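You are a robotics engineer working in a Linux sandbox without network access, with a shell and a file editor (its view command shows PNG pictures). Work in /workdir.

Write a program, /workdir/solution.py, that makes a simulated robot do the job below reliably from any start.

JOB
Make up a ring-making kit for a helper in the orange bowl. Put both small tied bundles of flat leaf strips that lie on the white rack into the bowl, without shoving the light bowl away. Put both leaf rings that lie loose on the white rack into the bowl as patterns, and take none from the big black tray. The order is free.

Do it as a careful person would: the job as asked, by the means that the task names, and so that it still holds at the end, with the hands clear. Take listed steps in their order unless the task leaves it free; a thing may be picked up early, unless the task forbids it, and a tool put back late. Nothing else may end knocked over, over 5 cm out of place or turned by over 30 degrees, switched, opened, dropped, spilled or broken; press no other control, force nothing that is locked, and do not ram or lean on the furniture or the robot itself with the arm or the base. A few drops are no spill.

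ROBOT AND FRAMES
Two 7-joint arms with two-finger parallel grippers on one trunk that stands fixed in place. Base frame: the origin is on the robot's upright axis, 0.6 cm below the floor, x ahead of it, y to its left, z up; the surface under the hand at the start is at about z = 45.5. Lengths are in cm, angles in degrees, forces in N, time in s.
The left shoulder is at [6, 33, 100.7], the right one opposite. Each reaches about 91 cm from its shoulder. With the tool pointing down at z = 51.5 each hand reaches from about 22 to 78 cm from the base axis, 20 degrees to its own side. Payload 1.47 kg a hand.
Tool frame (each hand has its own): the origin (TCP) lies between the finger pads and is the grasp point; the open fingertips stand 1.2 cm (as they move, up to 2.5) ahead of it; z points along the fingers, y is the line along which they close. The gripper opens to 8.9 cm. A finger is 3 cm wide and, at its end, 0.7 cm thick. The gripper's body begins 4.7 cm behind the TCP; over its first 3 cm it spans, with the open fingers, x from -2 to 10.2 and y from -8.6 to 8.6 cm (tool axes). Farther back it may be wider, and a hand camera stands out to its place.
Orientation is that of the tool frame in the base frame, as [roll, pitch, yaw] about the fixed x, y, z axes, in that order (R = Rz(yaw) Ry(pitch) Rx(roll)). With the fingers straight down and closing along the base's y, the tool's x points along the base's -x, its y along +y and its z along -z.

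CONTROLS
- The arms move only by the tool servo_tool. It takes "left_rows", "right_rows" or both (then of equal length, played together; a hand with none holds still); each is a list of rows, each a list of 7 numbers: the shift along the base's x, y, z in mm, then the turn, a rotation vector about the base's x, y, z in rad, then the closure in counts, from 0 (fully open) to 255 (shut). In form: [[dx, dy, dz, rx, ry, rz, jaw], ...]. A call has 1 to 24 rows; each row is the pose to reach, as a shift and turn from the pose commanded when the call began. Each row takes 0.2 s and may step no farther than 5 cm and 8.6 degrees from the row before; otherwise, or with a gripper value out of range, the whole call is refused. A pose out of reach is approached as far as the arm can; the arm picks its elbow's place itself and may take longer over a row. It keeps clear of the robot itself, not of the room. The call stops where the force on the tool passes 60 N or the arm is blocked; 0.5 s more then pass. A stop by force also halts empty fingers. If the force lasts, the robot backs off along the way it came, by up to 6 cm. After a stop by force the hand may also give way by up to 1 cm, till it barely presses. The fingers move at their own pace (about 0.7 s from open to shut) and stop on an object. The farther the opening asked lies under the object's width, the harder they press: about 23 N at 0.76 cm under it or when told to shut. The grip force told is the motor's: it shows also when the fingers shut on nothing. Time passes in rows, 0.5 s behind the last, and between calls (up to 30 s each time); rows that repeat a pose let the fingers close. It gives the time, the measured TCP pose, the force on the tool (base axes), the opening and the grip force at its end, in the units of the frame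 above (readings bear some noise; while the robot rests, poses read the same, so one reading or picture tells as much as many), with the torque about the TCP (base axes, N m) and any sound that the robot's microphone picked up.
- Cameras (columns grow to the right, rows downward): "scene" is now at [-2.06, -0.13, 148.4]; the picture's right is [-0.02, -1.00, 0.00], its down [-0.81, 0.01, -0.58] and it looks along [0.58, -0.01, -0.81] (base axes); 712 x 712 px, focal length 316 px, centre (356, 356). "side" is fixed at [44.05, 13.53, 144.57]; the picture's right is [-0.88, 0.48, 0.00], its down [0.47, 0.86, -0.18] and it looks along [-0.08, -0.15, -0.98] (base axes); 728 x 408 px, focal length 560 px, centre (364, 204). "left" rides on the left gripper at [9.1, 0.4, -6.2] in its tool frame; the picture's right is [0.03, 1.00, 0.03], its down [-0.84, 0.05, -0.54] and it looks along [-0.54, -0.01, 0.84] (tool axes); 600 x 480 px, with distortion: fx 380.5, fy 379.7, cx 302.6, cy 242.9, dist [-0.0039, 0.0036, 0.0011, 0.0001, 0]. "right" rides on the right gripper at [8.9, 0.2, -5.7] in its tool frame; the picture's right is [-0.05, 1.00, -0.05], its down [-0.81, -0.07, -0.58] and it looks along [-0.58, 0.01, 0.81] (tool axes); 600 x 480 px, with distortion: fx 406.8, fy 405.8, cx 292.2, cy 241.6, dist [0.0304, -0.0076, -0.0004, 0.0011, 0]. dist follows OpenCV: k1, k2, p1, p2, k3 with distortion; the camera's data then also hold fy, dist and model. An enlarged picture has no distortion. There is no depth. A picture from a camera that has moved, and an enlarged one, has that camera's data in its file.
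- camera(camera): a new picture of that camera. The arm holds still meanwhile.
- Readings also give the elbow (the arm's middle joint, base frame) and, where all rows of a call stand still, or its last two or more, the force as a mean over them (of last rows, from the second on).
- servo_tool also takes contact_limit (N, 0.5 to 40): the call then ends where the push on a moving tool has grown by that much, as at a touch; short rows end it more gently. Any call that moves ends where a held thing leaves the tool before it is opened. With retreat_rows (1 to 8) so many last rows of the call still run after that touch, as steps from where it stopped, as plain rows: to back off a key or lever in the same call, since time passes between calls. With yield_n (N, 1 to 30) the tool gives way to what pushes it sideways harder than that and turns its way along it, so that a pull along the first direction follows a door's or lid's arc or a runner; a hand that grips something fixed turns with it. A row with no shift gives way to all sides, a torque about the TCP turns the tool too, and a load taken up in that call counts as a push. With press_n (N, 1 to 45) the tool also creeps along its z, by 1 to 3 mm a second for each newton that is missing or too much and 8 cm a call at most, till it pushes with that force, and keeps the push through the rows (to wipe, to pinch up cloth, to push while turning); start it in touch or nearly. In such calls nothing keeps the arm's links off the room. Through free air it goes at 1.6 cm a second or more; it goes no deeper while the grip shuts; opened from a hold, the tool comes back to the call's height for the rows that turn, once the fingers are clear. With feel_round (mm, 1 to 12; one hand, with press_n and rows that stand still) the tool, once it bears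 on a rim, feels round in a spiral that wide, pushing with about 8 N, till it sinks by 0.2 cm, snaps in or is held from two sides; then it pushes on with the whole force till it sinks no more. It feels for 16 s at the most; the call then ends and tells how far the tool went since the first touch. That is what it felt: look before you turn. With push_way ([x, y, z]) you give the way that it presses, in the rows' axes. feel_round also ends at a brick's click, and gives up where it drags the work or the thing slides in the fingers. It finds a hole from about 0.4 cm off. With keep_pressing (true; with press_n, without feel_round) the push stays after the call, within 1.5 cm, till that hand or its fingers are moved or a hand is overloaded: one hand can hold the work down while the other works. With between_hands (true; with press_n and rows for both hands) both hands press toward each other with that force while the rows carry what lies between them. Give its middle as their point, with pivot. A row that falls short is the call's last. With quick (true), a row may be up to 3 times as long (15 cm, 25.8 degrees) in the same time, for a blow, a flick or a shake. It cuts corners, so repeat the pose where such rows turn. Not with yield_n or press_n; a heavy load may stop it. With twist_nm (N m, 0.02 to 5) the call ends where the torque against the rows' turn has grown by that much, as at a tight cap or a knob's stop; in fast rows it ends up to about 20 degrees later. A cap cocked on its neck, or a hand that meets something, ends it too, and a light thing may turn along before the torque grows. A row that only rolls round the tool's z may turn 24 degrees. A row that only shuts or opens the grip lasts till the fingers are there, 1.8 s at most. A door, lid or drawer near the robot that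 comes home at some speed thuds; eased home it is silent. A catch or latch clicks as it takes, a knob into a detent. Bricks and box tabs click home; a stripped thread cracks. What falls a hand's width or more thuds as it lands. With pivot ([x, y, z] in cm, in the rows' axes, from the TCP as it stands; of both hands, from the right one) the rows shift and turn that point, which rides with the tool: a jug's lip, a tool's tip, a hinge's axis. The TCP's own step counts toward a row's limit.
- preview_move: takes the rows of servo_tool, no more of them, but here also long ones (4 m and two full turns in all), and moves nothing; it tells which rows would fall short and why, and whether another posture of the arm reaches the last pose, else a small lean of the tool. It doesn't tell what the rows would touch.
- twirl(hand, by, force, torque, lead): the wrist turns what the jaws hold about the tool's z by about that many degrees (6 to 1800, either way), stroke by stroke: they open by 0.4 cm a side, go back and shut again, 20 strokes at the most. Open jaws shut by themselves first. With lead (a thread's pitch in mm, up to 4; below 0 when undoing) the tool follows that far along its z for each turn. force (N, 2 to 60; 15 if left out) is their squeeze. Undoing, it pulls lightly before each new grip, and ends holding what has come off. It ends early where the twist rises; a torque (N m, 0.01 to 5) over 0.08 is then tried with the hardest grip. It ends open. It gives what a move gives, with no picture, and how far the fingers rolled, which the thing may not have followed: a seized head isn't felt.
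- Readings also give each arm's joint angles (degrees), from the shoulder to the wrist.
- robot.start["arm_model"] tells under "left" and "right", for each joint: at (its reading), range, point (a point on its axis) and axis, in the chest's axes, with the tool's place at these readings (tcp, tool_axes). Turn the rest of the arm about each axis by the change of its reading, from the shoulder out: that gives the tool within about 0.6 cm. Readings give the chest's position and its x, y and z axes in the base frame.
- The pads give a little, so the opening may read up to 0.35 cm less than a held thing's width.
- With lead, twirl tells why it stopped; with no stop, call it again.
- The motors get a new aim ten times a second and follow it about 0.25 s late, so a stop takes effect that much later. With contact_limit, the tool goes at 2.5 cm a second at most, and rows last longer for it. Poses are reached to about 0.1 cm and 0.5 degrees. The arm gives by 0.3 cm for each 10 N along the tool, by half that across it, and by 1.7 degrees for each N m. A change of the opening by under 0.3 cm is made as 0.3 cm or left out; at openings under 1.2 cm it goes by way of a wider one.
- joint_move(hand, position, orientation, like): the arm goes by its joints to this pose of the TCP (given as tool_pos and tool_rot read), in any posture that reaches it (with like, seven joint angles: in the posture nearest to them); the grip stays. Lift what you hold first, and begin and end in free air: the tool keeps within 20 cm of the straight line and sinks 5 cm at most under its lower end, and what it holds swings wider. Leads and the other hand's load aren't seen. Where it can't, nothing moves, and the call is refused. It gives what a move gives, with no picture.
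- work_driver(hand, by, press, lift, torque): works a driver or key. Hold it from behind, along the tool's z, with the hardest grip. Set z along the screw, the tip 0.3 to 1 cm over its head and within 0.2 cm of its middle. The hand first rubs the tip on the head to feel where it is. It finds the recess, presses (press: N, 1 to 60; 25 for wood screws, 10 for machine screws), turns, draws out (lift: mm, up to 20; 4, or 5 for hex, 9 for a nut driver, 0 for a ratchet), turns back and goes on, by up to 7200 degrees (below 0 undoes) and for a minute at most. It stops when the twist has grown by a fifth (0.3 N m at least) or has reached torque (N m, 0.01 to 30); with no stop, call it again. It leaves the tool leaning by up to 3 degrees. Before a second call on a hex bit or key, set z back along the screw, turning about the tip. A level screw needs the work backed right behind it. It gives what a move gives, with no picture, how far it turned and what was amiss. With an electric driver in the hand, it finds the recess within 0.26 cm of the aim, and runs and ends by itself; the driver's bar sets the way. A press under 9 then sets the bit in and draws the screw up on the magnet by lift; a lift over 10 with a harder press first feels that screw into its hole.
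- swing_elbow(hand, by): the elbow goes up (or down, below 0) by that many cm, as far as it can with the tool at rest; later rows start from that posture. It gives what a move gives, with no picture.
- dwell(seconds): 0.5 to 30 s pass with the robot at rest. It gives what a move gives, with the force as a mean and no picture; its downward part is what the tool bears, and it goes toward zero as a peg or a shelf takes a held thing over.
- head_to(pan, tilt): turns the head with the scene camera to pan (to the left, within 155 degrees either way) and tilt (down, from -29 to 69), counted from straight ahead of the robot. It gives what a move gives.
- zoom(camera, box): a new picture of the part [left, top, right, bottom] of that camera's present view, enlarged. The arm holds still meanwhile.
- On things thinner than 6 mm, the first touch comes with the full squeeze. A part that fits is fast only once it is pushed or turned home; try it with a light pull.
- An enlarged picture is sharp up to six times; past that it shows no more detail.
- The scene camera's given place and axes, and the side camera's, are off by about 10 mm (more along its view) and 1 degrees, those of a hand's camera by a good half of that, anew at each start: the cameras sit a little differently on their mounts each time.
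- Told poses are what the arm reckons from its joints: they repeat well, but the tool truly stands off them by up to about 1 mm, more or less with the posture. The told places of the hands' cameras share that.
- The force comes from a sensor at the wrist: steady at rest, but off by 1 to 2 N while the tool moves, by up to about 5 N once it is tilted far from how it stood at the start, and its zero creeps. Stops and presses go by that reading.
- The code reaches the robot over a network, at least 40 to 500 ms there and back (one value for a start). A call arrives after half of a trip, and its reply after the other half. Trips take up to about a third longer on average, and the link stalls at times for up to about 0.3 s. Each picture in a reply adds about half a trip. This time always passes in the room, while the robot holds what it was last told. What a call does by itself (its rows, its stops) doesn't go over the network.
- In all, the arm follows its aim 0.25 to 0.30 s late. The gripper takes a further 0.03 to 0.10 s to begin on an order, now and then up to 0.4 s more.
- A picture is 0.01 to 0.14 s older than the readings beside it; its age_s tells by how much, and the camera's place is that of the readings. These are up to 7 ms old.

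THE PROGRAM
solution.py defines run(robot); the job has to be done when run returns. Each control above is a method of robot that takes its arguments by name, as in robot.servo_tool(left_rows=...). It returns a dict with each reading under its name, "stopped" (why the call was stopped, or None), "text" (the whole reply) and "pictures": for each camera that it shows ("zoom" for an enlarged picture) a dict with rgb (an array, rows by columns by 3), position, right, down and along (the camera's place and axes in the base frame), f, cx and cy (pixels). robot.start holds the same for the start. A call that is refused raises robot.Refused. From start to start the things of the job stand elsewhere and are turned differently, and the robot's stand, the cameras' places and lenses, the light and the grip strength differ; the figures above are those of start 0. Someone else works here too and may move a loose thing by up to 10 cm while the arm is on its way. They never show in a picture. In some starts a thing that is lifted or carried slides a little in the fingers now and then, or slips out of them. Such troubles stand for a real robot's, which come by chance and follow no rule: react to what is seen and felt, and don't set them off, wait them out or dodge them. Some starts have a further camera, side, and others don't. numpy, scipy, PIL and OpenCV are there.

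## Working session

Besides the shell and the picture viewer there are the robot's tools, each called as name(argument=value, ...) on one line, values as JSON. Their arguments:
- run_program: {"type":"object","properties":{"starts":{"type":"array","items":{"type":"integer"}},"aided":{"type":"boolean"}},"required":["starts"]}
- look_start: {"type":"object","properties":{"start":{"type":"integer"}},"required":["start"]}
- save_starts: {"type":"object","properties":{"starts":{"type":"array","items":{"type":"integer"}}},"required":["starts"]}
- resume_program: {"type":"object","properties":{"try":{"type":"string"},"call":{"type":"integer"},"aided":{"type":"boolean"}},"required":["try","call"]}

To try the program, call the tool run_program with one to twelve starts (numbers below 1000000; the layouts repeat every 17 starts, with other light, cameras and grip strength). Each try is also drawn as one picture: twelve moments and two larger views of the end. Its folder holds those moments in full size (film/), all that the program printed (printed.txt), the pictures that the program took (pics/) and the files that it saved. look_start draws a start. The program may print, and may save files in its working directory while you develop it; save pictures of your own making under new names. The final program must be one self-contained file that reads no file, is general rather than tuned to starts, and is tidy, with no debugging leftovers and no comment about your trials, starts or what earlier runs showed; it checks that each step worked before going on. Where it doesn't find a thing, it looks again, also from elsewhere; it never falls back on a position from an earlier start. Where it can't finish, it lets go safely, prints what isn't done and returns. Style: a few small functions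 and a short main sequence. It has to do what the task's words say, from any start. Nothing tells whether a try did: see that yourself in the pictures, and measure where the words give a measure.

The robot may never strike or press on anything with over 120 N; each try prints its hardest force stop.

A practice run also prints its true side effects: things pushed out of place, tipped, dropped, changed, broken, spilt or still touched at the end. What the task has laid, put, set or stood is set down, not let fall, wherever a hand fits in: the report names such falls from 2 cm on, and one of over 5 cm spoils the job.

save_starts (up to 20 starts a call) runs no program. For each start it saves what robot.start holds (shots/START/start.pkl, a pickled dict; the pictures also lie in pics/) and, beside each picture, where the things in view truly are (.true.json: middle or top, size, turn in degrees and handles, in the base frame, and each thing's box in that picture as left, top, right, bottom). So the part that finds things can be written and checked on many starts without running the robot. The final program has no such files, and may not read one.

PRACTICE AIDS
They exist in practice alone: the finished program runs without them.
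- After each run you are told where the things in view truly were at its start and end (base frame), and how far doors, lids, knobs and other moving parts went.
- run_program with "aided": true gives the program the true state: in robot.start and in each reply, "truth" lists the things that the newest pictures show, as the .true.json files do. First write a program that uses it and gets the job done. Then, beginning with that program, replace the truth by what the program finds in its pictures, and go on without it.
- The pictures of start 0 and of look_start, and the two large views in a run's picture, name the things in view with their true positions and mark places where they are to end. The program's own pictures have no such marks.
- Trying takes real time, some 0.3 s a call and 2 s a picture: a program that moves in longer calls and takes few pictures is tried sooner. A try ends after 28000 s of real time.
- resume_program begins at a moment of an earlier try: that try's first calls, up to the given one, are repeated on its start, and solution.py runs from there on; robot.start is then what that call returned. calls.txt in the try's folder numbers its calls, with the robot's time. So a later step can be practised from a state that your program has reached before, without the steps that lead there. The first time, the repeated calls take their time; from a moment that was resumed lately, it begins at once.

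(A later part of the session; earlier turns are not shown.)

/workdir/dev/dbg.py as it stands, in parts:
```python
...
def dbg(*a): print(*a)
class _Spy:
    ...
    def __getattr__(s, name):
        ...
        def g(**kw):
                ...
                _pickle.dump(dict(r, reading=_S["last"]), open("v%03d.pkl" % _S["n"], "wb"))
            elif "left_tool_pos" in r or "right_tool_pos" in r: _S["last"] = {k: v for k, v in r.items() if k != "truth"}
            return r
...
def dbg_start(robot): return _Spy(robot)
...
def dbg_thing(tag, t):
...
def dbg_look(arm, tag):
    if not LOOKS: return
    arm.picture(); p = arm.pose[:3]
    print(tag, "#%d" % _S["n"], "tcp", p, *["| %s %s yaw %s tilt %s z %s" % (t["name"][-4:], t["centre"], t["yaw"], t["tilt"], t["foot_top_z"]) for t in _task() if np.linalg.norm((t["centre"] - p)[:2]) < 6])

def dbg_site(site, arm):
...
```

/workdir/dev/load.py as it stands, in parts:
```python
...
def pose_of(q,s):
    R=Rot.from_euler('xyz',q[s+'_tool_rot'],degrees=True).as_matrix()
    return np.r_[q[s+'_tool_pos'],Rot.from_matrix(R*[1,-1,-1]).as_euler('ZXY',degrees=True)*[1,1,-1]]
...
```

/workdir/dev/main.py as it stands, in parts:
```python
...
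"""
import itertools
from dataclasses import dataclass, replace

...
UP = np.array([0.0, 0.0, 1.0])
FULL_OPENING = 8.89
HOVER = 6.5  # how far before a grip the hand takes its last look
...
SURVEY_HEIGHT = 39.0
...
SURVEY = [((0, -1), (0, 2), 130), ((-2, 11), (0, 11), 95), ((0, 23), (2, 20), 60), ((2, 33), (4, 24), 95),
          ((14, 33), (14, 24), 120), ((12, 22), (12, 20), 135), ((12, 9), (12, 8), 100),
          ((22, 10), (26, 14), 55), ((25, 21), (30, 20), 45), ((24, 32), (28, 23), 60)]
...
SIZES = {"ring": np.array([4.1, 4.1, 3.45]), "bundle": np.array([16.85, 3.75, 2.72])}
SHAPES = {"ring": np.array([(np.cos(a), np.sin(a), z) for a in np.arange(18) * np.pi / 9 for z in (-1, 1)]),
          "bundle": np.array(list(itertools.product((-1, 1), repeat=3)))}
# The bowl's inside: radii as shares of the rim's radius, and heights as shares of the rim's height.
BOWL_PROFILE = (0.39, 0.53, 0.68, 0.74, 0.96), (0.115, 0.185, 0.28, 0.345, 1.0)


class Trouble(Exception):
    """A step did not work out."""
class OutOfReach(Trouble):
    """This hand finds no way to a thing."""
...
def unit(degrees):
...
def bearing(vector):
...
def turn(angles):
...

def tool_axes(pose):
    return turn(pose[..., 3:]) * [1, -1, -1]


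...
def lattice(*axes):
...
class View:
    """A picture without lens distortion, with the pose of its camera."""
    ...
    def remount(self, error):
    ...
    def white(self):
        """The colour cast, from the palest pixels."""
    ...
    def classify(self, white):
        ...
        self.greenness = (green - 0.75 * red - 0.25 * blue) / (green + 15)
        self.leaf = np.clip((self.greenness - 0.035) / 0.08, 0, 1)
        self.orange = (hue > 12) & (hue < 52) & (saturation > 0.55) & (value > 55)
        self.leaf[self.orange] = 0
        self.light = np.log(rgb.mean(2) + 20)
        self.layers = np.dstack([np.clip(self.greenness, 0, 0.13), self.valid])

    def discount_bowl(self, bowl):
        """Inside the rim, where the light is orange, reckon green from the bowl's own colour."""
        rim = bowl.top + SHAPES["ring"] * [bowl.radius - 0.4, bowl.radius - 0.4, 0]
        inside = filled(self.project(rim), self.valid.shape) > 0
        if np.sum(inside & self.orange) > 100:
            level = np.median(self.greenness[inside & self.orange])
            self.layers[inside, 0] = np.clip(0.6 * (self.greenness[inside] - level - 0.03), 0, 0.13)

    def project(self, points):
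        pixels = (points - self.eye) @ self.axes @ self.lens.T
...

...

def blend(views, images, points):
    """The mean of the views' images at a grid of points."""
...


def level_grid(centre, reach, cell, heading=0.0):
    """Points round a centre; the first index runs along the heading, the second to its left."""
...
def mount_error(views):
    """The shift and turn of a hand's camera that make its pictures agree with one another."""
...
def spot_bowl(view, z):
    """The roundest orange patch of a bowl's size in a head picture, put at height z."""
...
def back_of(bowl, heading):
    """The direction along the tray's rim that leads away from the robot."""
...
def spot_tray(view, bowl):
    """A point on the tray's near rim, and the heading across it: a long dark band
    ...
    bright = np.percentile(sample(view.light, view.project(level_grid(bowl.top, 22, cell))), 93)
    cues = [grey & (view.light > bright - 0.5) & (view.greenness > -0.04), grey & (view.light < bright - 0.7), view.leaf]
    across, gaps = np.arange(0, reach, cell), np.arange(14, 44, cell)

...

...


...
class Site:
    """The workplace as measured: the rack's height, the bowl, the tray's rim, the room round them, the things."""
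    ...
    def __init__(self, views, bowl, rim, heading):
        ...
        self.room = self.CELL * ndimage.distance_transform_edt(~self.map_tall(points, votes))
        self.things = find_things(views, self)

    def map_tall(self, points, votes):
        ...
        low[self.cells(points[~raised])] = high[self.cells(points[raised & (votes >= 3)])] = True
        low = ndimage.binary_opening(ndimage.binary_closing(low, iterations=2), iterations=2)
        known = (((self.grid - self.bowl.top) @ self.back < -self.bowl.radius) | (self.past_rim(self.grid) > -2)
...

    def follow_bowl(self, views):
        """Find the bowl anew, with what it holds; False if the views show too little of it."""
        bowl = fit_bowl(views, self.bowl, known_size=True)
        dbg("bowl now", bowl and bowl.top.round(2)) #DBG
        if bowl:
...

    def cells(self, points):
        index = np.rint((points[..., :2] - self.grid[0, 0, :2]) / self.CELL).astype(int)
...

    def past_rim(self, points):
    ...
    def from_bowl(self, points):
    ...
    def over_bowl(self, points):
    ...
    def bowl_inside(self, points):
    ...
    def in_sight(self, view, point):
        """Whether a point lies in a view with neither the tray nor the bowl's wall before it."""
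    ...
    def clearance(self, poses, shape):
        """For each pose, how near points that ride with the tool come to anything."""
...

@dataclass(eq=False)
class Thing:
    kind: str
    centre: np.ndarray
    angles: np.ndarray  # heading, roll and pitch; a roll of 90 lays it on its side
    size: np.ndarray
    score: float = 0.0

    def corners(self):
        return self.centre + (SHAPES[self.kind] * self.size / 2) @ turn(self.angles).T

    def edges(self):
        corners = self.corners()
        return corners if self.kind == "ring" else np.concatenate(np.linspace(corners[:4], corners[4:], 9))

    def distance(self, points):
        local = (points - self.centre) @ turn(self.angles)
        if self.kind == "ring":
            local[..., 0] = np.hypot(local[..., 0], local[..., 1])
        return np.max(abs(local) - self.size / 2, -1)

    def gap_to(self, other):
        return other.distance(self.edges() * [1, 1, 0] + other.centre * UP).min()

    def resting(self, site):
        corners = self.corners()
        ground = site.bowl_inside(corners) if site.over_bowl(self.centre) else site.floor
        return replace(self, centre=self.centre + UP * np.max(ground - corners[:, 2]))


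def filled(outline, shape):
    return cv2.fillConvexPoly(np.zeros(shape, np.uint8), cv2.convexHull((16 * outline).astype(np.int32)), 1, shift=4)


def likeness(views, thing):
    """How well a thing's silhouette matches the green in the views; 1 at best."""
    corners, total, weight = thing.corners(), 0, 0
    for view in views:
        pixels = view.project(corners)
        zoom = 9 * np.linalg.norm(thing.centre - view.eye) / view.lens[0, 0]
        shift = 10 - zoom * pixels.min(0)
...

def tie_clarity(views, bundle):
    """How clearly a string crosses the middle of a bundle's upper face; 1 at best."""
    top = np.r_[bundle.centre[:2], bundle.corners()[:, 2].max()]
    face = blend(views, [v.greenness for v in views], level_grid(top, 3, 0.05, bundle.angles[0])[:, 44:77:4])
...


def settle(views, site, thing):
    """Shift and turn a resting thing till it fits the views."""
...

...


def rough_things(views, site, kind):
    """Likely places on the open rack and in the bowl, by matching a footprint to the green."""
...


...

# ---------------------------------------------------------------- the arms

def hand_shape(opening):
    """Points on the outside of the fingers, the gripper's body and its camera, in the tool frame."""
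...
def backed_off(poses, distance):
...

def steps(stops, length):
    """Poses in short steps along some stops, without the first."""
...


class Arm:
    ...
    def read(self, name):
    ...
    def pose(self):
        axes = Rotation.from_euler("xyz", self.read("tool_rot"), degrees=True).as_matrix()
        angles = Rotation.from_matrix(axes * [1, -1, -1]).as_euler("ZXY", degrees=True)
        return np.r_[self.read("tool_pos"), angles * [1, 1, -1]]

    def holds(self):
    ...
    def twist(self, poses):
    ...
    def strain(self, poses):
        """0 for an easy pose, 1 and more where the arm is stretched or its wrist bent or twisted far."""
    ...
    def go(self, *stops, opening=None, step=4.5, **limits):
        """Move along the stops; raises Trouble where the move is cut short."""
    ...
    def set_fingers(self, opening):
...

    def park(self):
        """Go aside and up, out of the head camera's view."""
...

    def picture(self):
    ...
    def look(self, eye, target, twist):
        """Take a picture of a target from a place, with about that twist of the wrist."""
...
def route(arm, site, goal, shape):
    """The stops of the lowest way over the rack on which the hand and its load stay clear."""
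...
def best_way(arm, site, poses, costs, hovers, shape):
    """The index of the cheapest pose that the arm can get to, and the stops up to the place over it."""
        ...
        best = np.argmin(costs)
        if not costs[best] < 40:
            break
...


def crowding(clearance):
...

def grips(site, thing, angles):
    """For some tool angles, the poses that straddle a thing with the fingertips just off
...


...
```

View /workdir/pics/m.png

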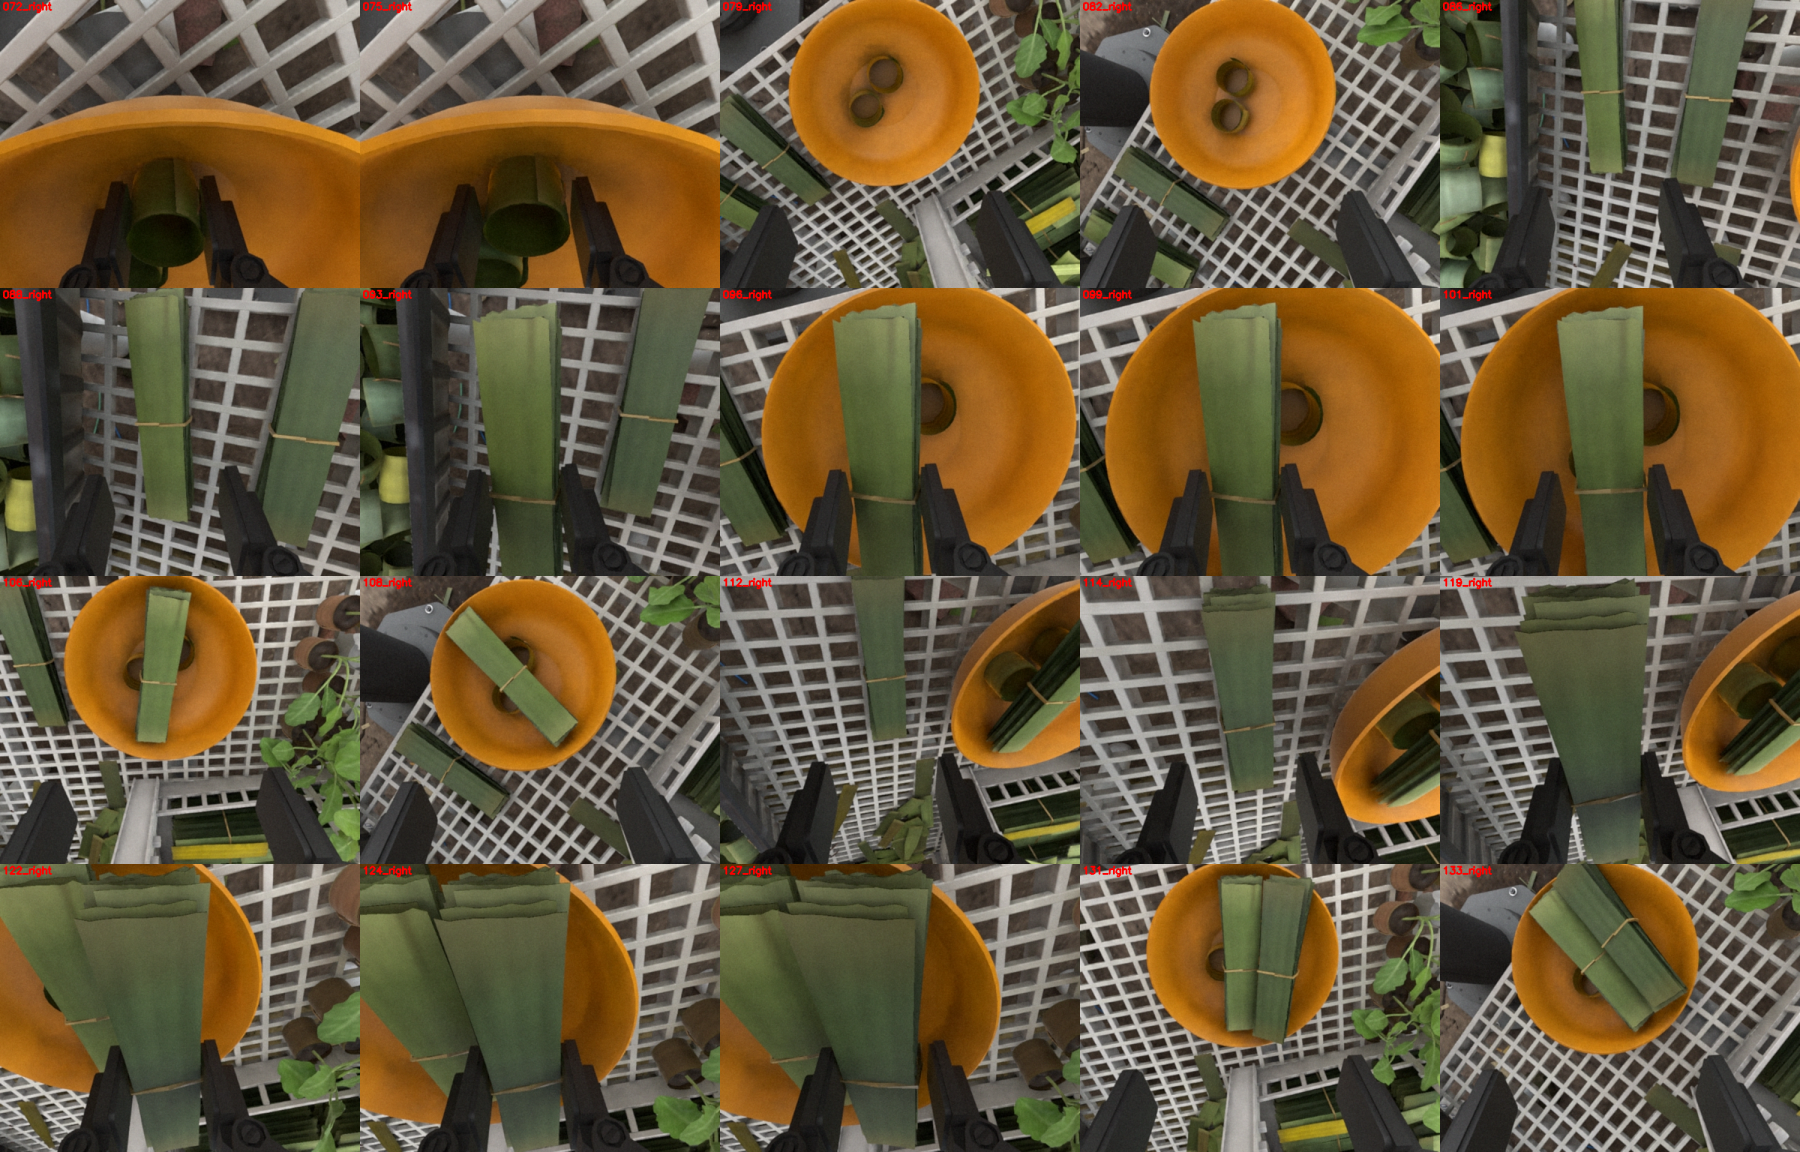

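```bash
cd /workdir/dev; cp main.py main_v1.py; python3 - <<'E'
s=open('main.py').read()
def rep(a,b):
    global s
    assert s.count(a)==1,(s.count(a),a)
    s=s.replace(a,b)
def cut(a,b,new):
    global s
    i=s.index(a); j=s.index(b,i) if b else len(s)
    s=s[:i]+new+s[j:]
cut('    def discount_bowl','    def project','''    def discount_bowl(self, bowl):
        """Inside the rim, where the light turns leaves brown, count what is not orange as leaf."""
        rim = bowl.top + SHAPES["ring"] * [bowl.radius - 0.4, bowl.radius - 0.4, 0]
        inside = filled(self.project(rim), self.valid.shape) > 0
        if np.sum(inside & self.orange) > 100:
            share = self.redness[inside] / np.median(self.redness[inside & self.orange])
            self.layers[inside, 0] = np.clip(0.2 * (0.7 - share), 0, 0.11)

''')
rep('''        self.leaf = np.clip((self.greenness - 0.035) / 0.08, 0, 1)
''','''        self.redness = red - green
''')
rep('''        self.leaf[self.orange] = 0
''','')
rep('''    cues = [grey & (view.light > bright - 0.5) & (view.greenness > -0.04), grey & (view.light < bright - 0.7), view.leaf]''',
'''    cues = [grey & (view.light > bright - 0.5) & (view.greenness > -0.04), grey & (view.light < bright - 0.7),
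            np.clip((view.greenness - 0.035) / 0.08, 0, 1)]''')
rep('''          "bundle": np.array(list(itertools.product((-1, 1), repeat=3)))}''','''          "bundle": np.array(list(itertools.product(np.linspace(-1, 1, 25), (-1, 0, 1), (-1, 1))))}''')
rep('''BOWL_PROFILE = (0.39, 0.53, 0.68, 0.74, 0.96), (0.115, 0.185, 0.28, 0.345, 1.0)
''','''BOWL_PROFILE = (0.39, 0.53, 0.68, 0.74, 0.96), (0.115, 0.185, 0.28, 0.345, 1.0)
WANTED, ROUNDS = 2, 12  # things of each kind; picks to try at most
''')
rep('''        self.things = find_things(views, self)
''','''        self.things = []
        self.update(views)
''')
rep('''    def cells(self, points):''','''    def update(self, views):
        """Find all things anew. Those that were put into the bowl and are hidden there still count."""
        if not self.follow_bowl(views):
            raise Trouble("the bowl is no longer in sight")
        known, self.things = {kind: self.in_bowl(kind) for kind in SIZES}, []
        found = find_things(views, self)
        for kind in SIZES:
            seen = [thing for thing in found if thing.kind == kind]
            inside = [thing for thing in seen if self.contains(thing)]
            if len(inside) <= len(known[kind]):
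                seen = known[kind] + [thing for thing in seen if thing not in inside]
            self.things += seen[:WANTED]

    def contains(self, thing):
        return self.from_bowl(thing.centre) < self.bowl.radius - thing.size[0] / 4

    def in_bowl(self, kind):
        return [thing for thing in self.things if thing.kind == kind and self.contains(thing)]

    def missing(self):
        return [kind for kind in SIZES for _ in range(WANTED - len(self.in_bowl(kind)))]

    def without(self, thing):
        site = copy.copy(self)
        site.things = [other for other in self.things if other is not thing]
        return site

    def cells(self, points):''')
rep('import itertools\n','import copy\nimport itertools\n')
cut('@dataclass(eq=False)','def tie_clarity','''@dataclass(eq=False)
class Thing:
    kind: str
    centre: np.ndarray
    angles: np.ndarray  # heading, roll and pitch; a ring on its side has a roll of 90
    size: np.ndarray
    score: float = 0.0

    def points(self):
        return self.centre + (SHAPES[self.kind] * self.size / 2) @ turn(self.angles).T

    def distance(self, points):
        local = (points - self.centre) @ turn(self.angles)
        if self.kind == "ring":
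            local[..., 0] = np.hypot(local[..., 0], local[..., 1])
        return np.max(abs(local) - self.size / 2, -1)

    def top_under(self, points):
        """The height of its upper face under some points; 0 beside it."""
        normal = turn(self.angles * [1, 0, 1])[:, 2]
        middle = points - np.outer((points - self.centre) @ normal / normal[2], UP)
        return (middle[:, 2] + self.size[2] / 2) * (self.distance(middle) < 0.3)

    def resting(self, site, others=()):
        """The thing let down on the rack, or on the bowl and what is in it."""
        points, ground = self.points(), site.floor
        if site.over_bowl(self.centre):
            ground = np.max([site.bowl_inside(points), *(other.top_under(points) for other in others)], 0)
        return replace(self, centre=self.centre + UP * np.max(ground - points[:, 2]))


def likeness(views, site, thing):
    """How well a thing's silhouette matches the leaf colour in the views; 1 at best."""
    points, total, weight = thing.points(), 0, 0
    neighbours = [other.points() for other in site.things if other.distance(points).min() < 4]
    for view in views:
        pixels = view.project(points)
        zoom = 9 * np.linalg.norm(thing.centre - view.eye) / view.lens[0, 0]
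        shift = 10 - zoom * pixels.min(0)
        outline = zoom * pixels + shift
        leaf, seen = cv2.split(cv2.warpAffine(view.layers, np.c_[zoom * np.eye(2), shift],
                                              np.minimum(outline.max(0) + 11, 400).astype(int)))
        shape = filled(outline, leaf.shape)
        window = cv2.blur(shape.astype(np.float32), (17, 17)) > 0.03
        for other in neighbours:
            window &= shape >= filled(zoom * view.project(other) + shift, leaf.shape)
        if thing.kind == "ring" and not site.over_bowl(thing.centre):
            shape -= cv2.erode(filled(outline[::2], leaf.shape) & filled(outline[1::2], leaf.shape), None)
        used = window & (seen > 0.99)
        if used.sum() > 200:
            spread = np.cov(cv2.GaussianBlur(shape.astype(np.float32), (0, 0), 1.1)[used], leaf[used])
            share = used.sum() / window.sum()
            total += share * spread[0, 1] / np.sqrt((spread[0, 0] + 1e-3) * (spread[1, 1] + 1e-4))
            weight += share
    return total / max(weight, 0.5 * min(len(views), 3))


''')
rep('''def blend(views''','''def filled(pixels, shape):
    """A mask of the convex hull of some pixels."""
    return cv2.fillConvexPoly(np.zeros(shape, np.uint8), cv2.convexHull((16 * pixels).astype(np.int32)), 1, shift=4)


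def blend(views''')
rep('bundle.corners()[:, 2].max()]','bundle.centre[2] + bundle.size[2] / 2]')
rep('''    top = np.r_[bundle.centre[:2], bundle.centre[2] + bundle.size[2] / 2]''','''    top = bundle.centre + bundle.size / 2 * UP''')
cut('def settle','def rough_things','''def settle(views, site, thing, propped=False):
    """Shift and turn a thing till it fits the views; one that may be propped up can rise and slope too."""
    def changed(step):
        x, y, spin, rise, slope = np.r_[step, 0, 0][:5]
        return replace(thing, centre=thing.centre + [x, y, rise],
                       angles=thing.angles + np.array([spin, 0, slope]) * 100 / thing.size[0])

    free = 5 if propped else 3
    fit = minimize(lambda step: -likeness(views, site, changed(step)), np.zeros(free), method="Nelder-Mead",
                   options={"initial_simplex": 0.2 * free * (np.eye(free + 1, free) - 0.2),
                            "xatol": 0.05, "fatol": 0.003, "maxfev": 10 * free ** 2})
    fitted = changed(fit.x)
    return replace(fitted, score=-fit.fun * (tie_clarity(views, fitted) if thing.kind == "bundle" else 1))


''')
cut('def rough_things','# ---------------------------------------------------------------- the arms','''def stances(kind, size):
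    """A thing in all its headings, on its usual face and on its side."""
    def turned(roll, size, step):
        return [Thing(kind, np.zeros(3), np.array([heading, roll, 0.0]), size) for heading in range(0, 180, step)]

    if kind == "ring":
        return turned(0, size, 180), turned(90, size, 30)
    return turned(0, size, 6), turned(0, size[[0, 2, 1]], 6)


def rough_places(views, site, shapes):
    """Where on the open rack and in the bowl the footprint of one of the shapes matches the leaf colour."""
    cell, model = 0.25, shapes[0]
    grid = level_grid(site.centre + 0.6 * model.size * UP, 42, cell)
    grid[site.over_bowl(grid), 2] = replace(model, centre=site.bowl.top).resting(site).centre[2]
    leaf = blend(views, [view.layers[..., 0] for view in views], grid) * (site.past_rim(grid) < 2)
    open_rack = (site.past_rim(grid) < 0.5) & (site.room[site.cells(grid)] > 0)
    scores = []
    for shape in shapes:
        beyond = shape.distance(level_grid(np.zeros(3), model.size[0] / 2 + 2, cell))
        wall = (beyond < 0.2) & ((beyond > -0.5) | (len(shapes) > 1))
        air = ~wall & (beyond < 1.5) & (abs(beyond) > 0.9)
        scores.append(cv2.filter2D(leaf, -1, wall / wall.sum() - air / air.sum()) * open_rack)
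    best, which = np.max(scores, 0), np.argmax(scores, 0)
    peaks = map(tuple, np.argwhere((best == ndimage.maximum_filter(best, 13)) & (best > 0.02)))
    return [replace(shapes[which[at]], centre=grid[at]).resting(site)
            for at in sorted(peaks, key=lambda at: -best[at])[:12 if model.kind == "ring" else 4]]


def find_things(views, site):
    """The bundles and rings on the open rack and in the bowl, the surest of each kind first."""
    def apart(thing):
        return all(other.distance(thing.centre) > 0.8 for other in found)

    found = []
    for kind in ("bundle", "ring"):
        fitted = []
        for shapes, doubt in zip(stances(kind, SIZES[kind] * site.bowl.radius / 10), (0, 0.04)):
            for guess in filter(apart, rough_places(views, site, shapes)):
                clear = [view for view in views if site.in_sight(view, guess.centre)]
                if len(clear) >= 2:
                    thing = settle(clear, site, guess)
                    fitted.append(replace(thing, score=thing.score - doubt))
                    if kind == "bundle" and thing.score < 0.75 and not doubt:
                        thing = settle(clear, site, replace(thing, centre=thing.centre + UP), propped=True)
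                        fitted.append(replace(thing, score=thing.score - 0.05))
        for thing in sorted(fitted, key=lambda t: -t.score):
            if thing.score > 0.6 and apart(thing):
                found.append(thing)
            elif thing.score > 0.45 and apart(thing): dbg("   (weak", thing.kind, thing.centre.round(1), thing.angles.round(), round(thing.score, 2), ")") #DBG
    return found


''')
rep('''    def park(self):''','''    def withdraw(self, z):
        """Draw the hand back along its fingers, up to height z."""
        if self.pose[2] < z:
            self.go(raised(self.pose, z), step=2.5)

    def park(self):''')
rep('''def steps(stops''','''def raised(pose, z):
    return backed_off(pose, (pose[2] - z) / tool_axes(pose)[2, 2])


def steps(stops''')
cut('def grips(',None,'''def grips(thing, angles):
    """For some tool angles, the poses that straddle a thing with the fingertips just off
    what it rests on, and the openings for them."""
    poses = np.c_[np.tile(thing.centre, (len(angles), 1)), angles]
    axes = tool_axes(poses)
    openings = np.ptp(axes[..., 1] @ thing.points().T, axis=1) + 1.1
    lowest = 2.4 * axes[:, 2, 2] - 1.5 * abs(axes[:, 2, 0]) - (openings / 2 + 0.7) * abs(axes[:, 2, 1])
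    wanted = (0.9 if thing.kind == "ring" else 0.5) - thing.size[2] / 2
    return backed_off(poses, (lowest - wanted) / axes[:, 2, 2]), openings


def plan_grip(arm, site, thing):
    """Tool angles, opening and way for taking a thing without touching its neighbours."""
    spins = (0, 180) if thing.kind == "bundle" else (90, 270) if thing.angles[1] else np.arange(0, 360, 15)
    angles = lattice(thing.angles[0] + spins, np.arange(-24, 25, 4), np.arange(-36, 43, 6))
    poses, openings = grips(thing, angles)
    costs = (angles[:, 1] / 14) ** 2 + (angles[:, 2] / 22) ** 2
    for i in np.flatnonzero(arm.strain(poses) < HOPELESS):
        costs[i] += crowding(site.clearance(backed_off(poses[i], [0, 2, 4, HOVER]), hand_shape(openings[i])).min())
    best, stops = best_way(arm, site, poses, costs, backed_off(poses, 2 * HOVER), hand_shape(FULL_OPENING))
    dbg("grip clearance", site.clearance(backed_off(poses[best], [0, 2, 4, HOVER]), hand_shape(openings[best])).round(2), "opening", openings[best].round(2)) #DBG
    return angles[best], openings[best], stops


def plan_next(arm, site):
    """The next thing that this hand can take, and its grip: the rings from far to near, since they
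    go under the bundles, then the bundles from near to far, which makes room beside the tray."""
    loose = [thing for thing in site.things if not site.contains(thing)]
    if not loose:
        raise Trouble(f"no further {site.missing()[0]} shows on the rack")
    for thing in sorted(loose, key=lambda t: site.from_bowl(t.centre) * (-1 if t.kind == "ring" else 1)):
        with contextlib.suppress(OutOfReach):
            return thing, *plan_grip(arm, site.without(thing), thing)
    raise OutOfReach(f"the {arm.side} hand has no clear way to what is left")


def ring_slots(site, ring, toward):
    """Places with their costs: best on the bowl's bottom, to either side of a heading from its middle."""
    for share, side in lattice((0.8, 1.15, 1.7), np.arange(-180, 180, 12)):
        centre = site.bowl.top + share * ring.size[0] * unit(toward + side)
        slot = replace(ring, centre=centre).resting(site, site.things)
        for spin in range(0, 360, 15):
            yield replace(slot, angles=ring.angles + [spin, 0, 0]), abs(abs(side) - 48) / 25


def bundle_slots(site, bundle, toward):
    """Places with their costs: beside the bowl's middle, one end at the foot of the wall
    and the other, best toward a heading, over the rings and on the rim."""
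    length, width, height = bundle.size
    for turned, side, gap in lattice(np.arange(-180, 180, 6), (-1, 1), np.arange(0.9, 3, 0.3)):
        foot, rim = np.sqrt(np.maximum((np.array([0.77, 0.96]) * site.bowl.radius) ** 2 - (gap + width) ** 2, 1))
        slope, heading = np.arctan(0.565 * (site.bowl.top[2] - site.floor) / (foot + rim)), toward + turned
        ahead = (length * np.cos(slope) - height * np.sin(slope)) / 2 - foot
        slot = replace(bundle, centre=site.bowl.top + ahead * unit(heading) + side * (gap + width / 2) * unit(heading + 90),
                       angles=np.array([heading, 0, np.degrees(slope)])).resting(site, site.things)
        for angles in (slot.angles, slot.angles * [1, 1, -1] + [180, 0, 0]):
            yield replace(slot, angles=angles), gap + abs(turned) / 90 + np.linalg.norm(slot.centre - bundle.centre) / 20


@dataclass
class Load:
    """A thing in the fingers, by how it lay and the pose in which it was taken."""
    thing: Thing
    pose: np.ndarray

    def shape(self):
        held = (self.thing.points() - self.pose[:3]) @ tool_axes(self.pose)
        return np.concatenate([hand_shape(self.thing.size[1]), held])

    def poses_for(self, slots):
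        turns = turn([slot.angles for slot in slots]) @ turn(self.thing.angles).T
        places = [slot.centre for slot in slots] + turns @ (self.pose[:3] - self.thing.centre)
        return np.c_[places, angles_of(turns @ turn(self.pose[3:]))]


def carrying_lift(site, thing):
    """How far a thing has to rise to pass over the bowl and the other things."""
    top = max([site.bowl.top[2]] + [other.points()[:, 2].max() for other in site.things])
    return max(top + 1.6 - thing.points()[:, 2].min(), 1)


def plan_release(arm, site, load):
    """The pose in the bowl for what the hand holds, the way there, and the thing as it will lie."""
    toward = bearing(site.bowl.top - arm.shoulder) - 120 * arm.sign
    slots, costs = zip(*(ring_slots if load.thing.kind == "ring" else bundle_slots)(site, load.thing, toward))
    poses = load.poses_for(slots) + [0, 0, 0.25, 0, 0, 0]
    heights = np.array([slot.centre[2] for slot in slots])
    costs += (2 * (heights - heights.min()) + (poses[:, 5] / 45) ** 2 + abs(arm.twist(poses) - arm.twist(arm.pose)) / 150
              + crowding(site.clearance(poses, hand_shape(arm.read("opening") + 0.7))))
    hovers = poses + np.outer([carrying_lift(site, slot) for slot in slots], [0, 0, 1, 0, 0, 0])
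    best, stops = best_way(arm, site, poses, costs, hovers, load.shape())
    dbg("release", (slots[best].centre - site.bowl.top).round(2), slots[best].angles.round(), "toward", toward.round(), "clear", site.clearance(poses[best:best+1], hand_shape(arm.read("opening") + 0.7)).round(2)) #DBG
    return poses[best], stops, slots[best]


# ---------------------------------------------------------------- the job

def pick(arm, site, thing, angles, opening, stops):
    """Close the fingers on a thing, checking twice on the way down that it still lies there."""
    site.things.remove(thing)
    arm.go(*stops, opening=opening)
    for distance, limits in ((HOVER, {}), (0, {"contact_limit": 4})):
        view, bowl = arm.picture(), site.bowl
        site.follow_bowl([view])
        seen = settle([view], site, thing)
        dbg_thing("close look", seen) #DBG
        if seen.score < 0.45 or max(np.linalg.norm([seen.centre - thing.centre, site.bowl.top - bowl.top], axis=1)) > 1.2:
            raise Trouble(f"the {thing.kind} or the bowl is no longer where it was")
        arm.go(backed_off(grips(seen, angles[None])[0][0], distance), **limits)
    arm.set_fingers(seen.size[1] - 0.8)
    if not arm.holds() or arm.read("opening") > opening - 0.5:
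        arm.set_fingers(opening)
        raise Trouble(f"the fingers got no proper hold of the {thing.kind}")
    return Load(seen, arm.pose)


def carry(arm, site, load):
    """Bring the load over its place in the bowl, as the bowl stands on arrival."""
    arm.go(raised(arm.pose, arm.pose[2] + carrying_lift(site, load.thing)), step=1.5)
    dbg_look(arm, "lifted") #DBG
    for _ in range(4):
        pose, stops, slot = plan_release(arm, site, load)
        arm.go(*stops, step=3)
        if not arm.holds():
            raise Trouble(f"the {slot.kind} has left the fingers")
        bowl = site.bowl
        if not site.follow_bowl([arm.picture()]):
            arm.withdraw(arm.pose[2] + 16)
            site.follow_bowl([arm.picture()])
            arm.go(stops[-1] + [0, 0, 1, 0, 0, 0], step=3)
        dbg_truth(arm, "over bowl") #DBG
        shift = site.bowl.top - bowl.top
        if np.linalg.norm(shift) < 1:
            return pose + np.r_[shift, 0, 0, 0], replace(slot, centre=slot.centre + shift)
    raise Trouble("the bowl does not stay in its place")


def set_down(arm, pose, width):
    """Lower the load to a pose, or till it touches just over it, let go and draw the hand out."""
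    try:
        arm.go(pose, contact_limit=3)
    except Trouble:
        if not arm.holds() or np.linalg.norm(arm.pose[:3] - pose[:3]) > 2.5:
            raise
    dbg_look(arm, "lowered") #DBG
    arm.set_fingers(max(width, arm.read("opening")) + 0.65)
    arm.go(backed_off(arm.pose, 4), step=1)
    arm.withdraw(pose[2] + 12)


def check_bowl(arm, site, laid):
    """See from two sides that a thing lies in the bowl, and note how it and its like have settled."""
    views = [arm.look(site.bowl.top + 25 * UP + shift * site.back, site.bowl.top - 3 * UP, 100) for shift in (-7, 7)]
    site.follow_bowl(views)
    site.things.append(laid)
    for thing in site.in_bowl(laid.kind)[::-1]:
        site.things.remove(thing)
        seen = settle(views, site, thing, propped=thing.kind == "bundle")
        dbg_thing("in bowl", seen) #DBG
        if seen.score < 0.4:
            raise Trouble(f"a {thing.kind} does not show where it was laid")
        site.things.append(seen)


def transfer(arm, site):
    """Move one thing into the bowl; if that fails with the thing in hand, put it back."""
    load = pick(arm, site, *plan_next(arm, site))
    try:
        pose, laid = carry(arm, site, load)
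        set_down(arm, pose, laid.size[1])
    except Trouble:
        if arm.holds():
            arm.withdraw(site.floor + 15)
            arm.go(*route(arm, site, backed_off(load.pose, HOVER), load.shape()), step=3)
            set_down(arm, load.pose, load.thing.size[1])
        raise
    check_bowl(arm, site, laid)


def find_workplace(robot):
    """The bowl and the tray's rim, roughly, from the head camera."""
    for pan in (None, 0, 35, -35, 70, -70):
        if pan is not None:
            robot.head_to(pan=pan, tilt=60)
        view = View(robot.camera(camera="scene")["pictures"]["scene"])
        view.classify(view.white())
        bowl = spot_bowl(view, 49)
        if bowl:
            return bowl, *spot_tray(view, bowl)
    raise Trouble("no orange bowl is in sight")


def outlooks(bowl, heading, shift=(0, 0)):
    """The camera's places and aims for a survey of the rack between the bowl and the tray."""
    ways, foot = np.array([back_of(bowl, heading), unit(heading)]), bowl.top - 0.65 * bowl.radius * UP
    return [(foot + np.add(eye, shift) @ ways + SURVEY_HEIGHT * UP, foot + aim @ ways, twist) for eye, aim, twist in SURVEY]


def fill_bowl(arms, site):
    """Move the things one by one. After any trouble, survey anew, from slightly different places."""
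    bowl = site.bowl
    for attempt in range(ROUNDS):
        try:
            if site.missing():
                transfer(arms[0], site)
        except Trouble as trouble:
            print("Looking again:", trouble)
            arms[0].withdraw(site.floor + 24)
            if isinstance(trouble, OutOfReach) and np.linalg.norm(site.bowl.top - arms[1].shoulder) < 86:
                arms[0].park()
                arms.reverse()
            site.update(arms[0].survey(outlooks(bowl, site.heading, 3 * unit(137 * attempt)[:2])))
            dbg_site(site, arms[0]) #DBG


def run(robot):
    robot = dbg_start(robot) #DBG
    arms, site = [Arm(robot, "left"), Arm(robot, "right")], None
    try:
        for arm in arms:
            arm.park()
        bowl, rim, heading = find_workplace(robot)
        survey = outlooks(bowl, heading)
        arms.sort(key=lambda arm: max(np.linalg.norm(aim - arm.shoulder) for _, aim, _ in survey[-2:]))
        site = Site(arms[0].survey(survey), bowl, rim, heading)
        dbg_site(site, arms[0]) #DBG
        fill_bowl(arms, site)
    except (Trouble, robot.Refused) as trouble:
        print("Stopping:", trouble)
        if site:
            arms[0].let_go(site.floor)
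    missing = site.missing() if site else WANTED * list(SIZES)
    print(f"Not in the bowl: {', '.join(missing)}." if missing else "Both rings and both bundles are in the bowl.")
''')
rep('''    def park(self):''','''    def let_go(self, floor):
        """Lower whatever is held till it touches, open the fingers and draw back."""
        with contextlib.suppress(Trouble, self.robot.Refused):
            if self.holds():
                self.go(np.r_[self.pose[:2], floor + 3, self.pose[3:]], contact_limit=3)
        with contextlib.suppress(Trouble, self.robot.Refused):
            self.set_fingers(self.read("opening") + 1.2)
            self.withdraw(floor + 24)

    def park(self):''')
rep('import copy\n','import contextlib\nimport copy\n')
rep('''        if not costs[best] < 40:''','''        if not costs[best] < HOPELESS:''')
rep('''WANTED, ROUNDS''','''HOPELESS = 40  # the cost from which on a pose is not tried
WANTED, ROUNDS''')
rep('''def tool_axes(pose):''','''def angles_of(turns):
    return Rotation.from_matrix(turns).as_euler("ZXY", degrees=True) * [1, 1, -1]


def tool_axes(pose):''')
rep('''        angles = Rotation.from_matrix(axes * [1, -1, -1]).as_euler("ZXY", degrees=True)
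        return np.r_[self.read("tool_pos"), angles * [1, 1, -1]]''','''        return np.r_[self.read("tool_pos"), angles_of(axes * [1, -1, -1])]''')
open('main.py','w').write(s)
d=open('dbg.py').read()
d=d.replace('''    arm.picture(); p = arm.pose[:3]
''','''    arm.picture(); dbg_truth(arm, tag)

def dbg_truth(arm, tag):
    p = arm.pose[:3]
''')
open('dbg.py','w').write(d)
E
grep -n "corners()\|edges()\|\.leaf" main.py
cat > fake.py <<'E'
"""Dry run of the planners on recorded surveys."""
import main as M; from main import *; from load import *; import time,sys
from multiprocessing import Pool
cv2.setNumThreads(1); np.set_printoptions(suppress=True,linewidth=200)
class R:
    start={}
    def preview_move(s,**k): return {'text':'ok'}
def put(arm,p,op=8.8): arm.reading={arm.side+'_tool_pos':p[:3],arm.side+'_tool_rot':Rotation.from_matrix(tool_axes(p)).as_euler('xyz',degrees=True),arm.side+'_opening':op}
def one(f):
    out=[]; M.dbg=lambda *a: out.append(' '.join(map(str,a))) if a[0] not in ('preview','bowl now') else 0
    V,sc,T=load(f,M); b=spot_bowl(sc,49); rim,h=spot_tray(sc,b); e=mount_error(V)
    for v in V: v.remount(e)
    t=time.time(); s=Site(V,b,rim,h); arms=[Arm(R(),'left'),Arm(R(),'right')]; survey=outlooks(b,h)
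    arms.sort(key=lambda arm: max(np.linalg.norm(aim - arm.shoulder) for _, aim, _ in survey[-2:])); arm=arms[0]
    out.append(f'== {T["n"]} {arm.side} ({T["side"]}) {[(x.kind[0],round(float(x.score),2)) for x in s.things]} {time.time()-t:.1f}s')
    for k in range(4):
        put(arm,np.r_[s.bowl.top+20*UP,bearing(s.bowl.top-arm.shoulder)-100*arm.sign,0,20]); t=time.time()
        try:
            th,ang,op,stops=plan_next(arm,s); s.things.remove(th); ld=Load(th,grips(th,ang[None])[0][0])
            put(arm,raised(ld.pose,ld.pose[2]+carrying_lift(s,th)),th.size[1]); pose,stops,slot=plan_release(arm,s,ld); s.things.append(slot)
            out[-4:]=[' '.join(out[-4:-2]),'     '+' '.join(out[-2:])+f' z {stops[1][2]-s.floor:.1f} {time.time()-t:.1f}s']
        except Trouble as x: out.append(str(x))
    print('\n'.join(out),flush=True)
with Pool(2) as p: p.map(one,[f for f in RUNS if f.split('start')[1].split('/')[0] in sys.argv[1:]],1)
E
OMP_NUM_THREADS=1 python3 fake.py 0 4 7 8 10 13
```

```text
   (weak ring [63.8  8.9 47.5] [56. 90.  0.] 0.52 )
== 0 right (right) [('r', 0.82), ('r', 0.79), ('b', 0.87), ('b', 0.83)] 9.8s
plan [68.1 -3.1 49.6 54.8 -8.  18. ] cost 1.79 strain 0.79 twist 29.0 grip clearance [1.87 2.21 2.71 2.67] opening 5.63
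     plan [35.9 21.5 51.  99.8 -8.  18. ] cost 0.35 strain 0.11 twist 39.0 release [-2.14  2.5  -3.39] [55.  0.  0.] toward 179.0 clear [1.47] z 12.1 1.8s
plan [52.5 -2.6 48.8 48.9  0.   0. ] cost 0.0 strain 0.0 twist 16.0 grip clearance [2.02 2.45 3.16 3.75] opening 5.19
     plan [36.  17.4 50.2 63.9  0.   0. ] cost 0.92 strain 0.0 twist 5.0 release [-2.26 -2.39 -3.39] [19.  0.  0.] toward 179.0 clear [0.95] z 11.3 2.1s
plan [ 36.6   3.9  48.8 182.4  -8.    0. ] cost 0.45 strain 0.08 twist 132.0 grip clearance [1.52 2.22 2.49 3.  ] opening 5.2
     plan [  37.2   16.7   54.  -177.3   -7.8   13.9] cost 2.31 strain 0.03 twist 125.0 release [-1.5  -2.91 -0.01] [365.   0. -14.] toward 179.0 clear [2.02] z 12.3 0.6s
plan [ 37.8  -4.4  49.4 189.7  16.    6. ] cost 1.95 strain 0.22 twist 148.0 grip clearance [1.15 1.73 2.31 3.04] opening 5.46
     plan [ 36.6  23.   54.8 -11.7  15.4  -9.7] cost 6.91 strain 1.08 twist -73.0 release [-1.95  3.96  0.2 ] [173.   0.  15.] toward 179.0 clear [1.29] z 16.3 0.6s
   (weak ring [54.3 -1.  41.8] [ 3. 90.  0.] 0.49 )
   (weak ring [72.4 -1.3 41.8] [-39.  90.   0.] 0.49 )
== 4 right (right) [('r', 0.77), ('r', 0.73), ('b', 0.9), ('b', 0.84)] 9.7s
plan [ 67.3 -12.3  43.8  45.8  -4.   18. ] cost 1.69 strain 0.85 twist 27.0 grip clearance [1.26 1.57 1.91 1.96] opening 5.07
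     plan [ 38.   13.1  45.1 120.8  -4.   18. ] cost 0.44 strain 0.02 twist 66.0 release [-1.73  2.47 -3.15] [76.  0.  0.] toward 173.0 clear [1.67] z 11.3 1.9s
plan [54.8 -9.2 43.2 38.3  0.   0. ] cost 0.0 strain 0.0 twist 12.0 grip clearance [2.55 2.65 3.14 4.03] opening 4.87
     plan [37.2  9.4 44.5 53.3  0.   0. ] cost 1.06 strain 0.02 twist -0.0 release [-2.28 -1.97 -3.15] [23.  0.  0.] toward 173.0 clear [0.91] z 10.8 2.1s
plan [ 40.7  -2.7  43.5 171.5  -8.   12. ] cost 1.52 strain 0.06 twist 130.0 grip clearance [0.96 1.3  1.71 2.6 ] opening 4.86
     plan [ 38.9   8.4  48.1 177.   -7.8  26.1] cost 2.36 strain 0.04 twist 125.0 release [-1.68 -2.59 -0.04] [179.   0.  14.] toward 173.0 clear [2.12] z 11.9 0.6s
plan [ 41.5  -8.5  43.  176.    4.    0. ] cost 0.31 strain 0.15 twist 141.0 grip clearance [1.87 2.91 3.96 5.15] opening 4.71
     plan [ 39.2  14.7  47.8 161.9   3.9  14.4] cost 3.4 strain 0.39 twist 107.0 release [-0.8   3.37  0.02] [161.   0.  14.] toward 173.0 clear [1.31] z 14.6 0.6s
   (weak ring [53.6 11.3 42.2] [11. 90.  0.] 0.52 )
   (weak ring [71.4 14.  42.2] [-33.  90.   0.] 0.46 )
== 8 left (left) [('r', 0.77), ('r', 0.65), ('b', 0.88), ('b', 0.81)] 9.4s
plan [ 68.    3.8  44.6 303.4  12.   18. ] cost 3.95 strain 2.51 twist 31.0 grip clearance [1.62 2.   2.33 2.7 ] opening 5.37
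     plan [34.2 21.4 45.9 18.4 12.  18. ] cost 1.4 strain 0.53 twist -41.0 release [-2.95  0.38 -3.04] [63.  0.  0.] toward -139.0 clear [1.41] z 11.7 1.6s
plan [ 55.    1.   44.  322.2  -4.    6. ] cost 0.16 strain 0.0 twist 5.0 grip clearance [1.51 2.18 2.58 2.93] opening 5.03
     plan [ 37.7  19.2  45.3 -52.8  -4.    6. ] cost 0.39 strain 0.18 twist 29.0 release [-0.07 -2.97 -3.04] [337.   0.   0.] toward -139.0 clear [1.47] z 11.0 1.9s
plan [ 41.    7.8  43.8 189.5  -8.    6. ] cost 0.57 strain 0.1 twist 135.0 grip clearance [1.32 1.97 2.24 2.9 ] opening 4.81
     plan [  39.4   19.2   48.4 -135.2   -7.8   19.9] cost 2.33 strain 0.0 twist 113.0 release [ 0.78 -2.97  0.03] [ 47.   0. -14.] toward -139.0 clear [2.09] z 11.7 0.5s
plan [ 39.1   0.7  43.6 180.6   8.    0. ] cost 0.54 strain 0.16 twist 135.0 grip clearance [1.57 2.53 3.49 4.08] opening 4.81
     plan [  35.9   24.3   49.2 -123.2    7.8  -13.9] cost 6.89 strain 0.62 twist 107.0 release [-1.38  2.74  0.93] [-301.    0.   14.] toward -139.0 clear [1.27] z 22.6 0.6s
   (weak ring [59.8 13.3 44.5] [155.  90.   0.] 0.48 )
== 7 left (left) [('r', 0.82), ('r', 0.81), ('b', 0.85), ('b', 0.8)] 8.9s
plan [ 64.9   3.1  46.5 316.3   4.   18. ] cost 1.28 strain 0.53 twist 17.0 grip clearance [2.75 3.27 4.11 4.45] opening 5.08
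     plan [  34.7   20.7   47.9 -118.7    4.    18. ] cost 0.72 strain 0.03 twist 95.0 release [-0.07 -3.02 -3.21] [286.   0.   0.] toward -139.0 clear [1.5] z 11.5 1.8s
plan [ 53.5   1.1  46.2 236.3   0.   12. ] cost 0.3 strain 0.0 twist 90.0 grip clearance [1.67 2.63 3.34 3.76] opening 4.87
     plan [ 30.6  23.5  48.1 176.3   0.   12. ] cost 3.36 strain 1.15 twist 163.0 release [-4.31  0.56 -2.67] [311.   0.   0.] toward -139.0 clear [1.36] z 11.2 1.9s
plan [ 35.    6.5  45.5 197.4   0.    0. ] cost 0.04 strain 0.03 twist 120.0 grip clearance [1.65 2.38 2.83 3.48] opening 4.56
     plan [  35.6   20.3   50.3 -133.3    0.    14.1] cost 2.14 strain 0.0 twist 110.0 release [ 0.8  -2.99 -0.09] [ 47.   0. -14.] toward -139.0 clear [1.6] z 11.4 0.5s
plan [ 37.2   0.1  46.2 202.    8.   12. ] cost 0.89 strain 0.0 twist 111.0 grip clearance [1.15 2.18 2.76 3.26] opening 4.87
     plan [  35.8   21.    53.4 -131.4    7.8   26.2] cost 6.79 strain 0.0 twist 109.0 release [ 0.8  -2.99  2.46] [ 47.   0. -14.] toward -139.0 clear [1.3] z 15.0 0.5s
   (weak ring [59.4 -3.8 46.4] [103.  90.   0.] 0.45 )
== 13 right (right) [('r', 0.75), ('r', 0.7), ('b', 0.87), ('b', 0.82)] 8.8s
plan [ 63.5 -16.1  47.6  44.    0.    0. ] cost 0.03 strain 0.03 twist 28.0 grip clearance [2.18 2.62 3.17 3.94] opening 5.23
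     plan [31.7  6.5 49.1 44.   0.   0. ] cost 0.67 strain 0.08 twist -13.0 release [-2.38 -2.31 -3.51] [-1.  0.  0.] toward 176.0 clear [1.14] z 11.4 2.2s
plan [ 49.9 -14.2  47.6  43.2   0.    0. ] cost 0.0 strain 0.0 twist 20.0 grip clearance [2.61 3.03 3.51 4.41] opening 5.23
     plan [32.1 11.4 49.1 43.2  0.   0. ] cost 2.69 strain 0.11 twist -16.0 release [-2.04  2.61 -3.52] [-2.  0.  0.] toward 176.0 clear [0.64] z 11.5 2.3s
plan [ 38.8  -5.7  48.3 184.4 -16.   12. ] cost 2.48 strain 0.19 twist 145.0 grip clearance [1.03 1.63 2.23 3.  ] opening 5.5
     plan [  34.9    5.3   53.2 -163.9  -15.5   26.5] cost 2.45 strain 0.17 twist 143.0 release [-0.66 -3.22 -0.26] [380.   0. -14.] toward 176.0 clear [2.93] z 13.1 0.6s
plan [ 30.7 -13.8  47.8 188.1   8.    6. ] cost 1.07 strain 0.25 twist 150.0 grip clearance [1.13 2.06 2.99 3.39] opening 5.24
     plan [31.9 11.1 53.4 12.1  7.8 -8.5] cost 5.29 strain 0.52 twist -48.0 release [-2.63  2.53  0.26] [194.   0.  14.] toward 176.0 clear [1.07] z 15.8 0.6s
   (weak ring [51.5 69.2 45.8] [-37.  90.   0.] 0.5 )
   (weak ring [51.6 49.7 45.8] [92. 90.  0.] 0.48 )
   (weak ring [50.7 55.1 45.8] [97. 90.  0.] 0.47 )
== 10 left (left) [('r', 0.8), ('r', 0.73), ('b', 0.86), ('b', 0.8)] 9.4s
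plan [62.7 64.3 47.7  8.7  4.  12. ] cost 0.57 strain 0.19 twist 20.0 grip clearance [1.78 3.86 4.5  4.42] opening 5.16
     plan [ 39.9  33.2  49.1 -96.3   4.   12. ] cost 0.64 strain 0.04 twist 97.0 release [ 1.18 -2.85 -3.24] [249.   0.   0.] toward -115.0 clear [1.7] z 11.4 2.1s
plan [ 61.2  51.2  47.4 293.9   0.    6. ] cost 0.07 strain 0.0 twist 84.0 grip clearance [1.6  2.46 3.56 4.55] opening 4.94
     plan [35.7 34.7 48.7  8.9  0.   6. ] cost 2.1 strain 0.53 twist -6.0 release [-2.96 -0.88 -3.24] [84.  0.  0.] toward -115.0 clear [0.95] z 11.1 2.3s
plan [ 53.3  36.   48.1 253.9 -20.   18. ] cost 3.84 strain 0.0 twist 110.0 grip clearance [0.87 1.65 2.28 3.66] opening 5.29
     plan [ 42.6  35.9  52.5 -90.5 -19.4  32.8] cost 2.47 strain 0.0 twist 95.0 release [ 2.79 -1.44 -0.21] [ 95.   0. -14.] toward -115.0 clear [3.04] z 12.7 0.6s
plan [ 60.7  37.2  47.  248.2   4.    0. ] cost 0.09 strain 0.01 twist 116.0 grip clearance [1.41 2.45 3.48 4.56] opening 4.8
     plan [  35.5   34.9   52.2 -102.5    3.9   14.4] cost 2.86 strain 0.0 twist 106.0 release [-3.32 -1.13  0.28] [ 77.   0. -14.] toward -115.0 clear [1.32] z 14.7 0.6s
```

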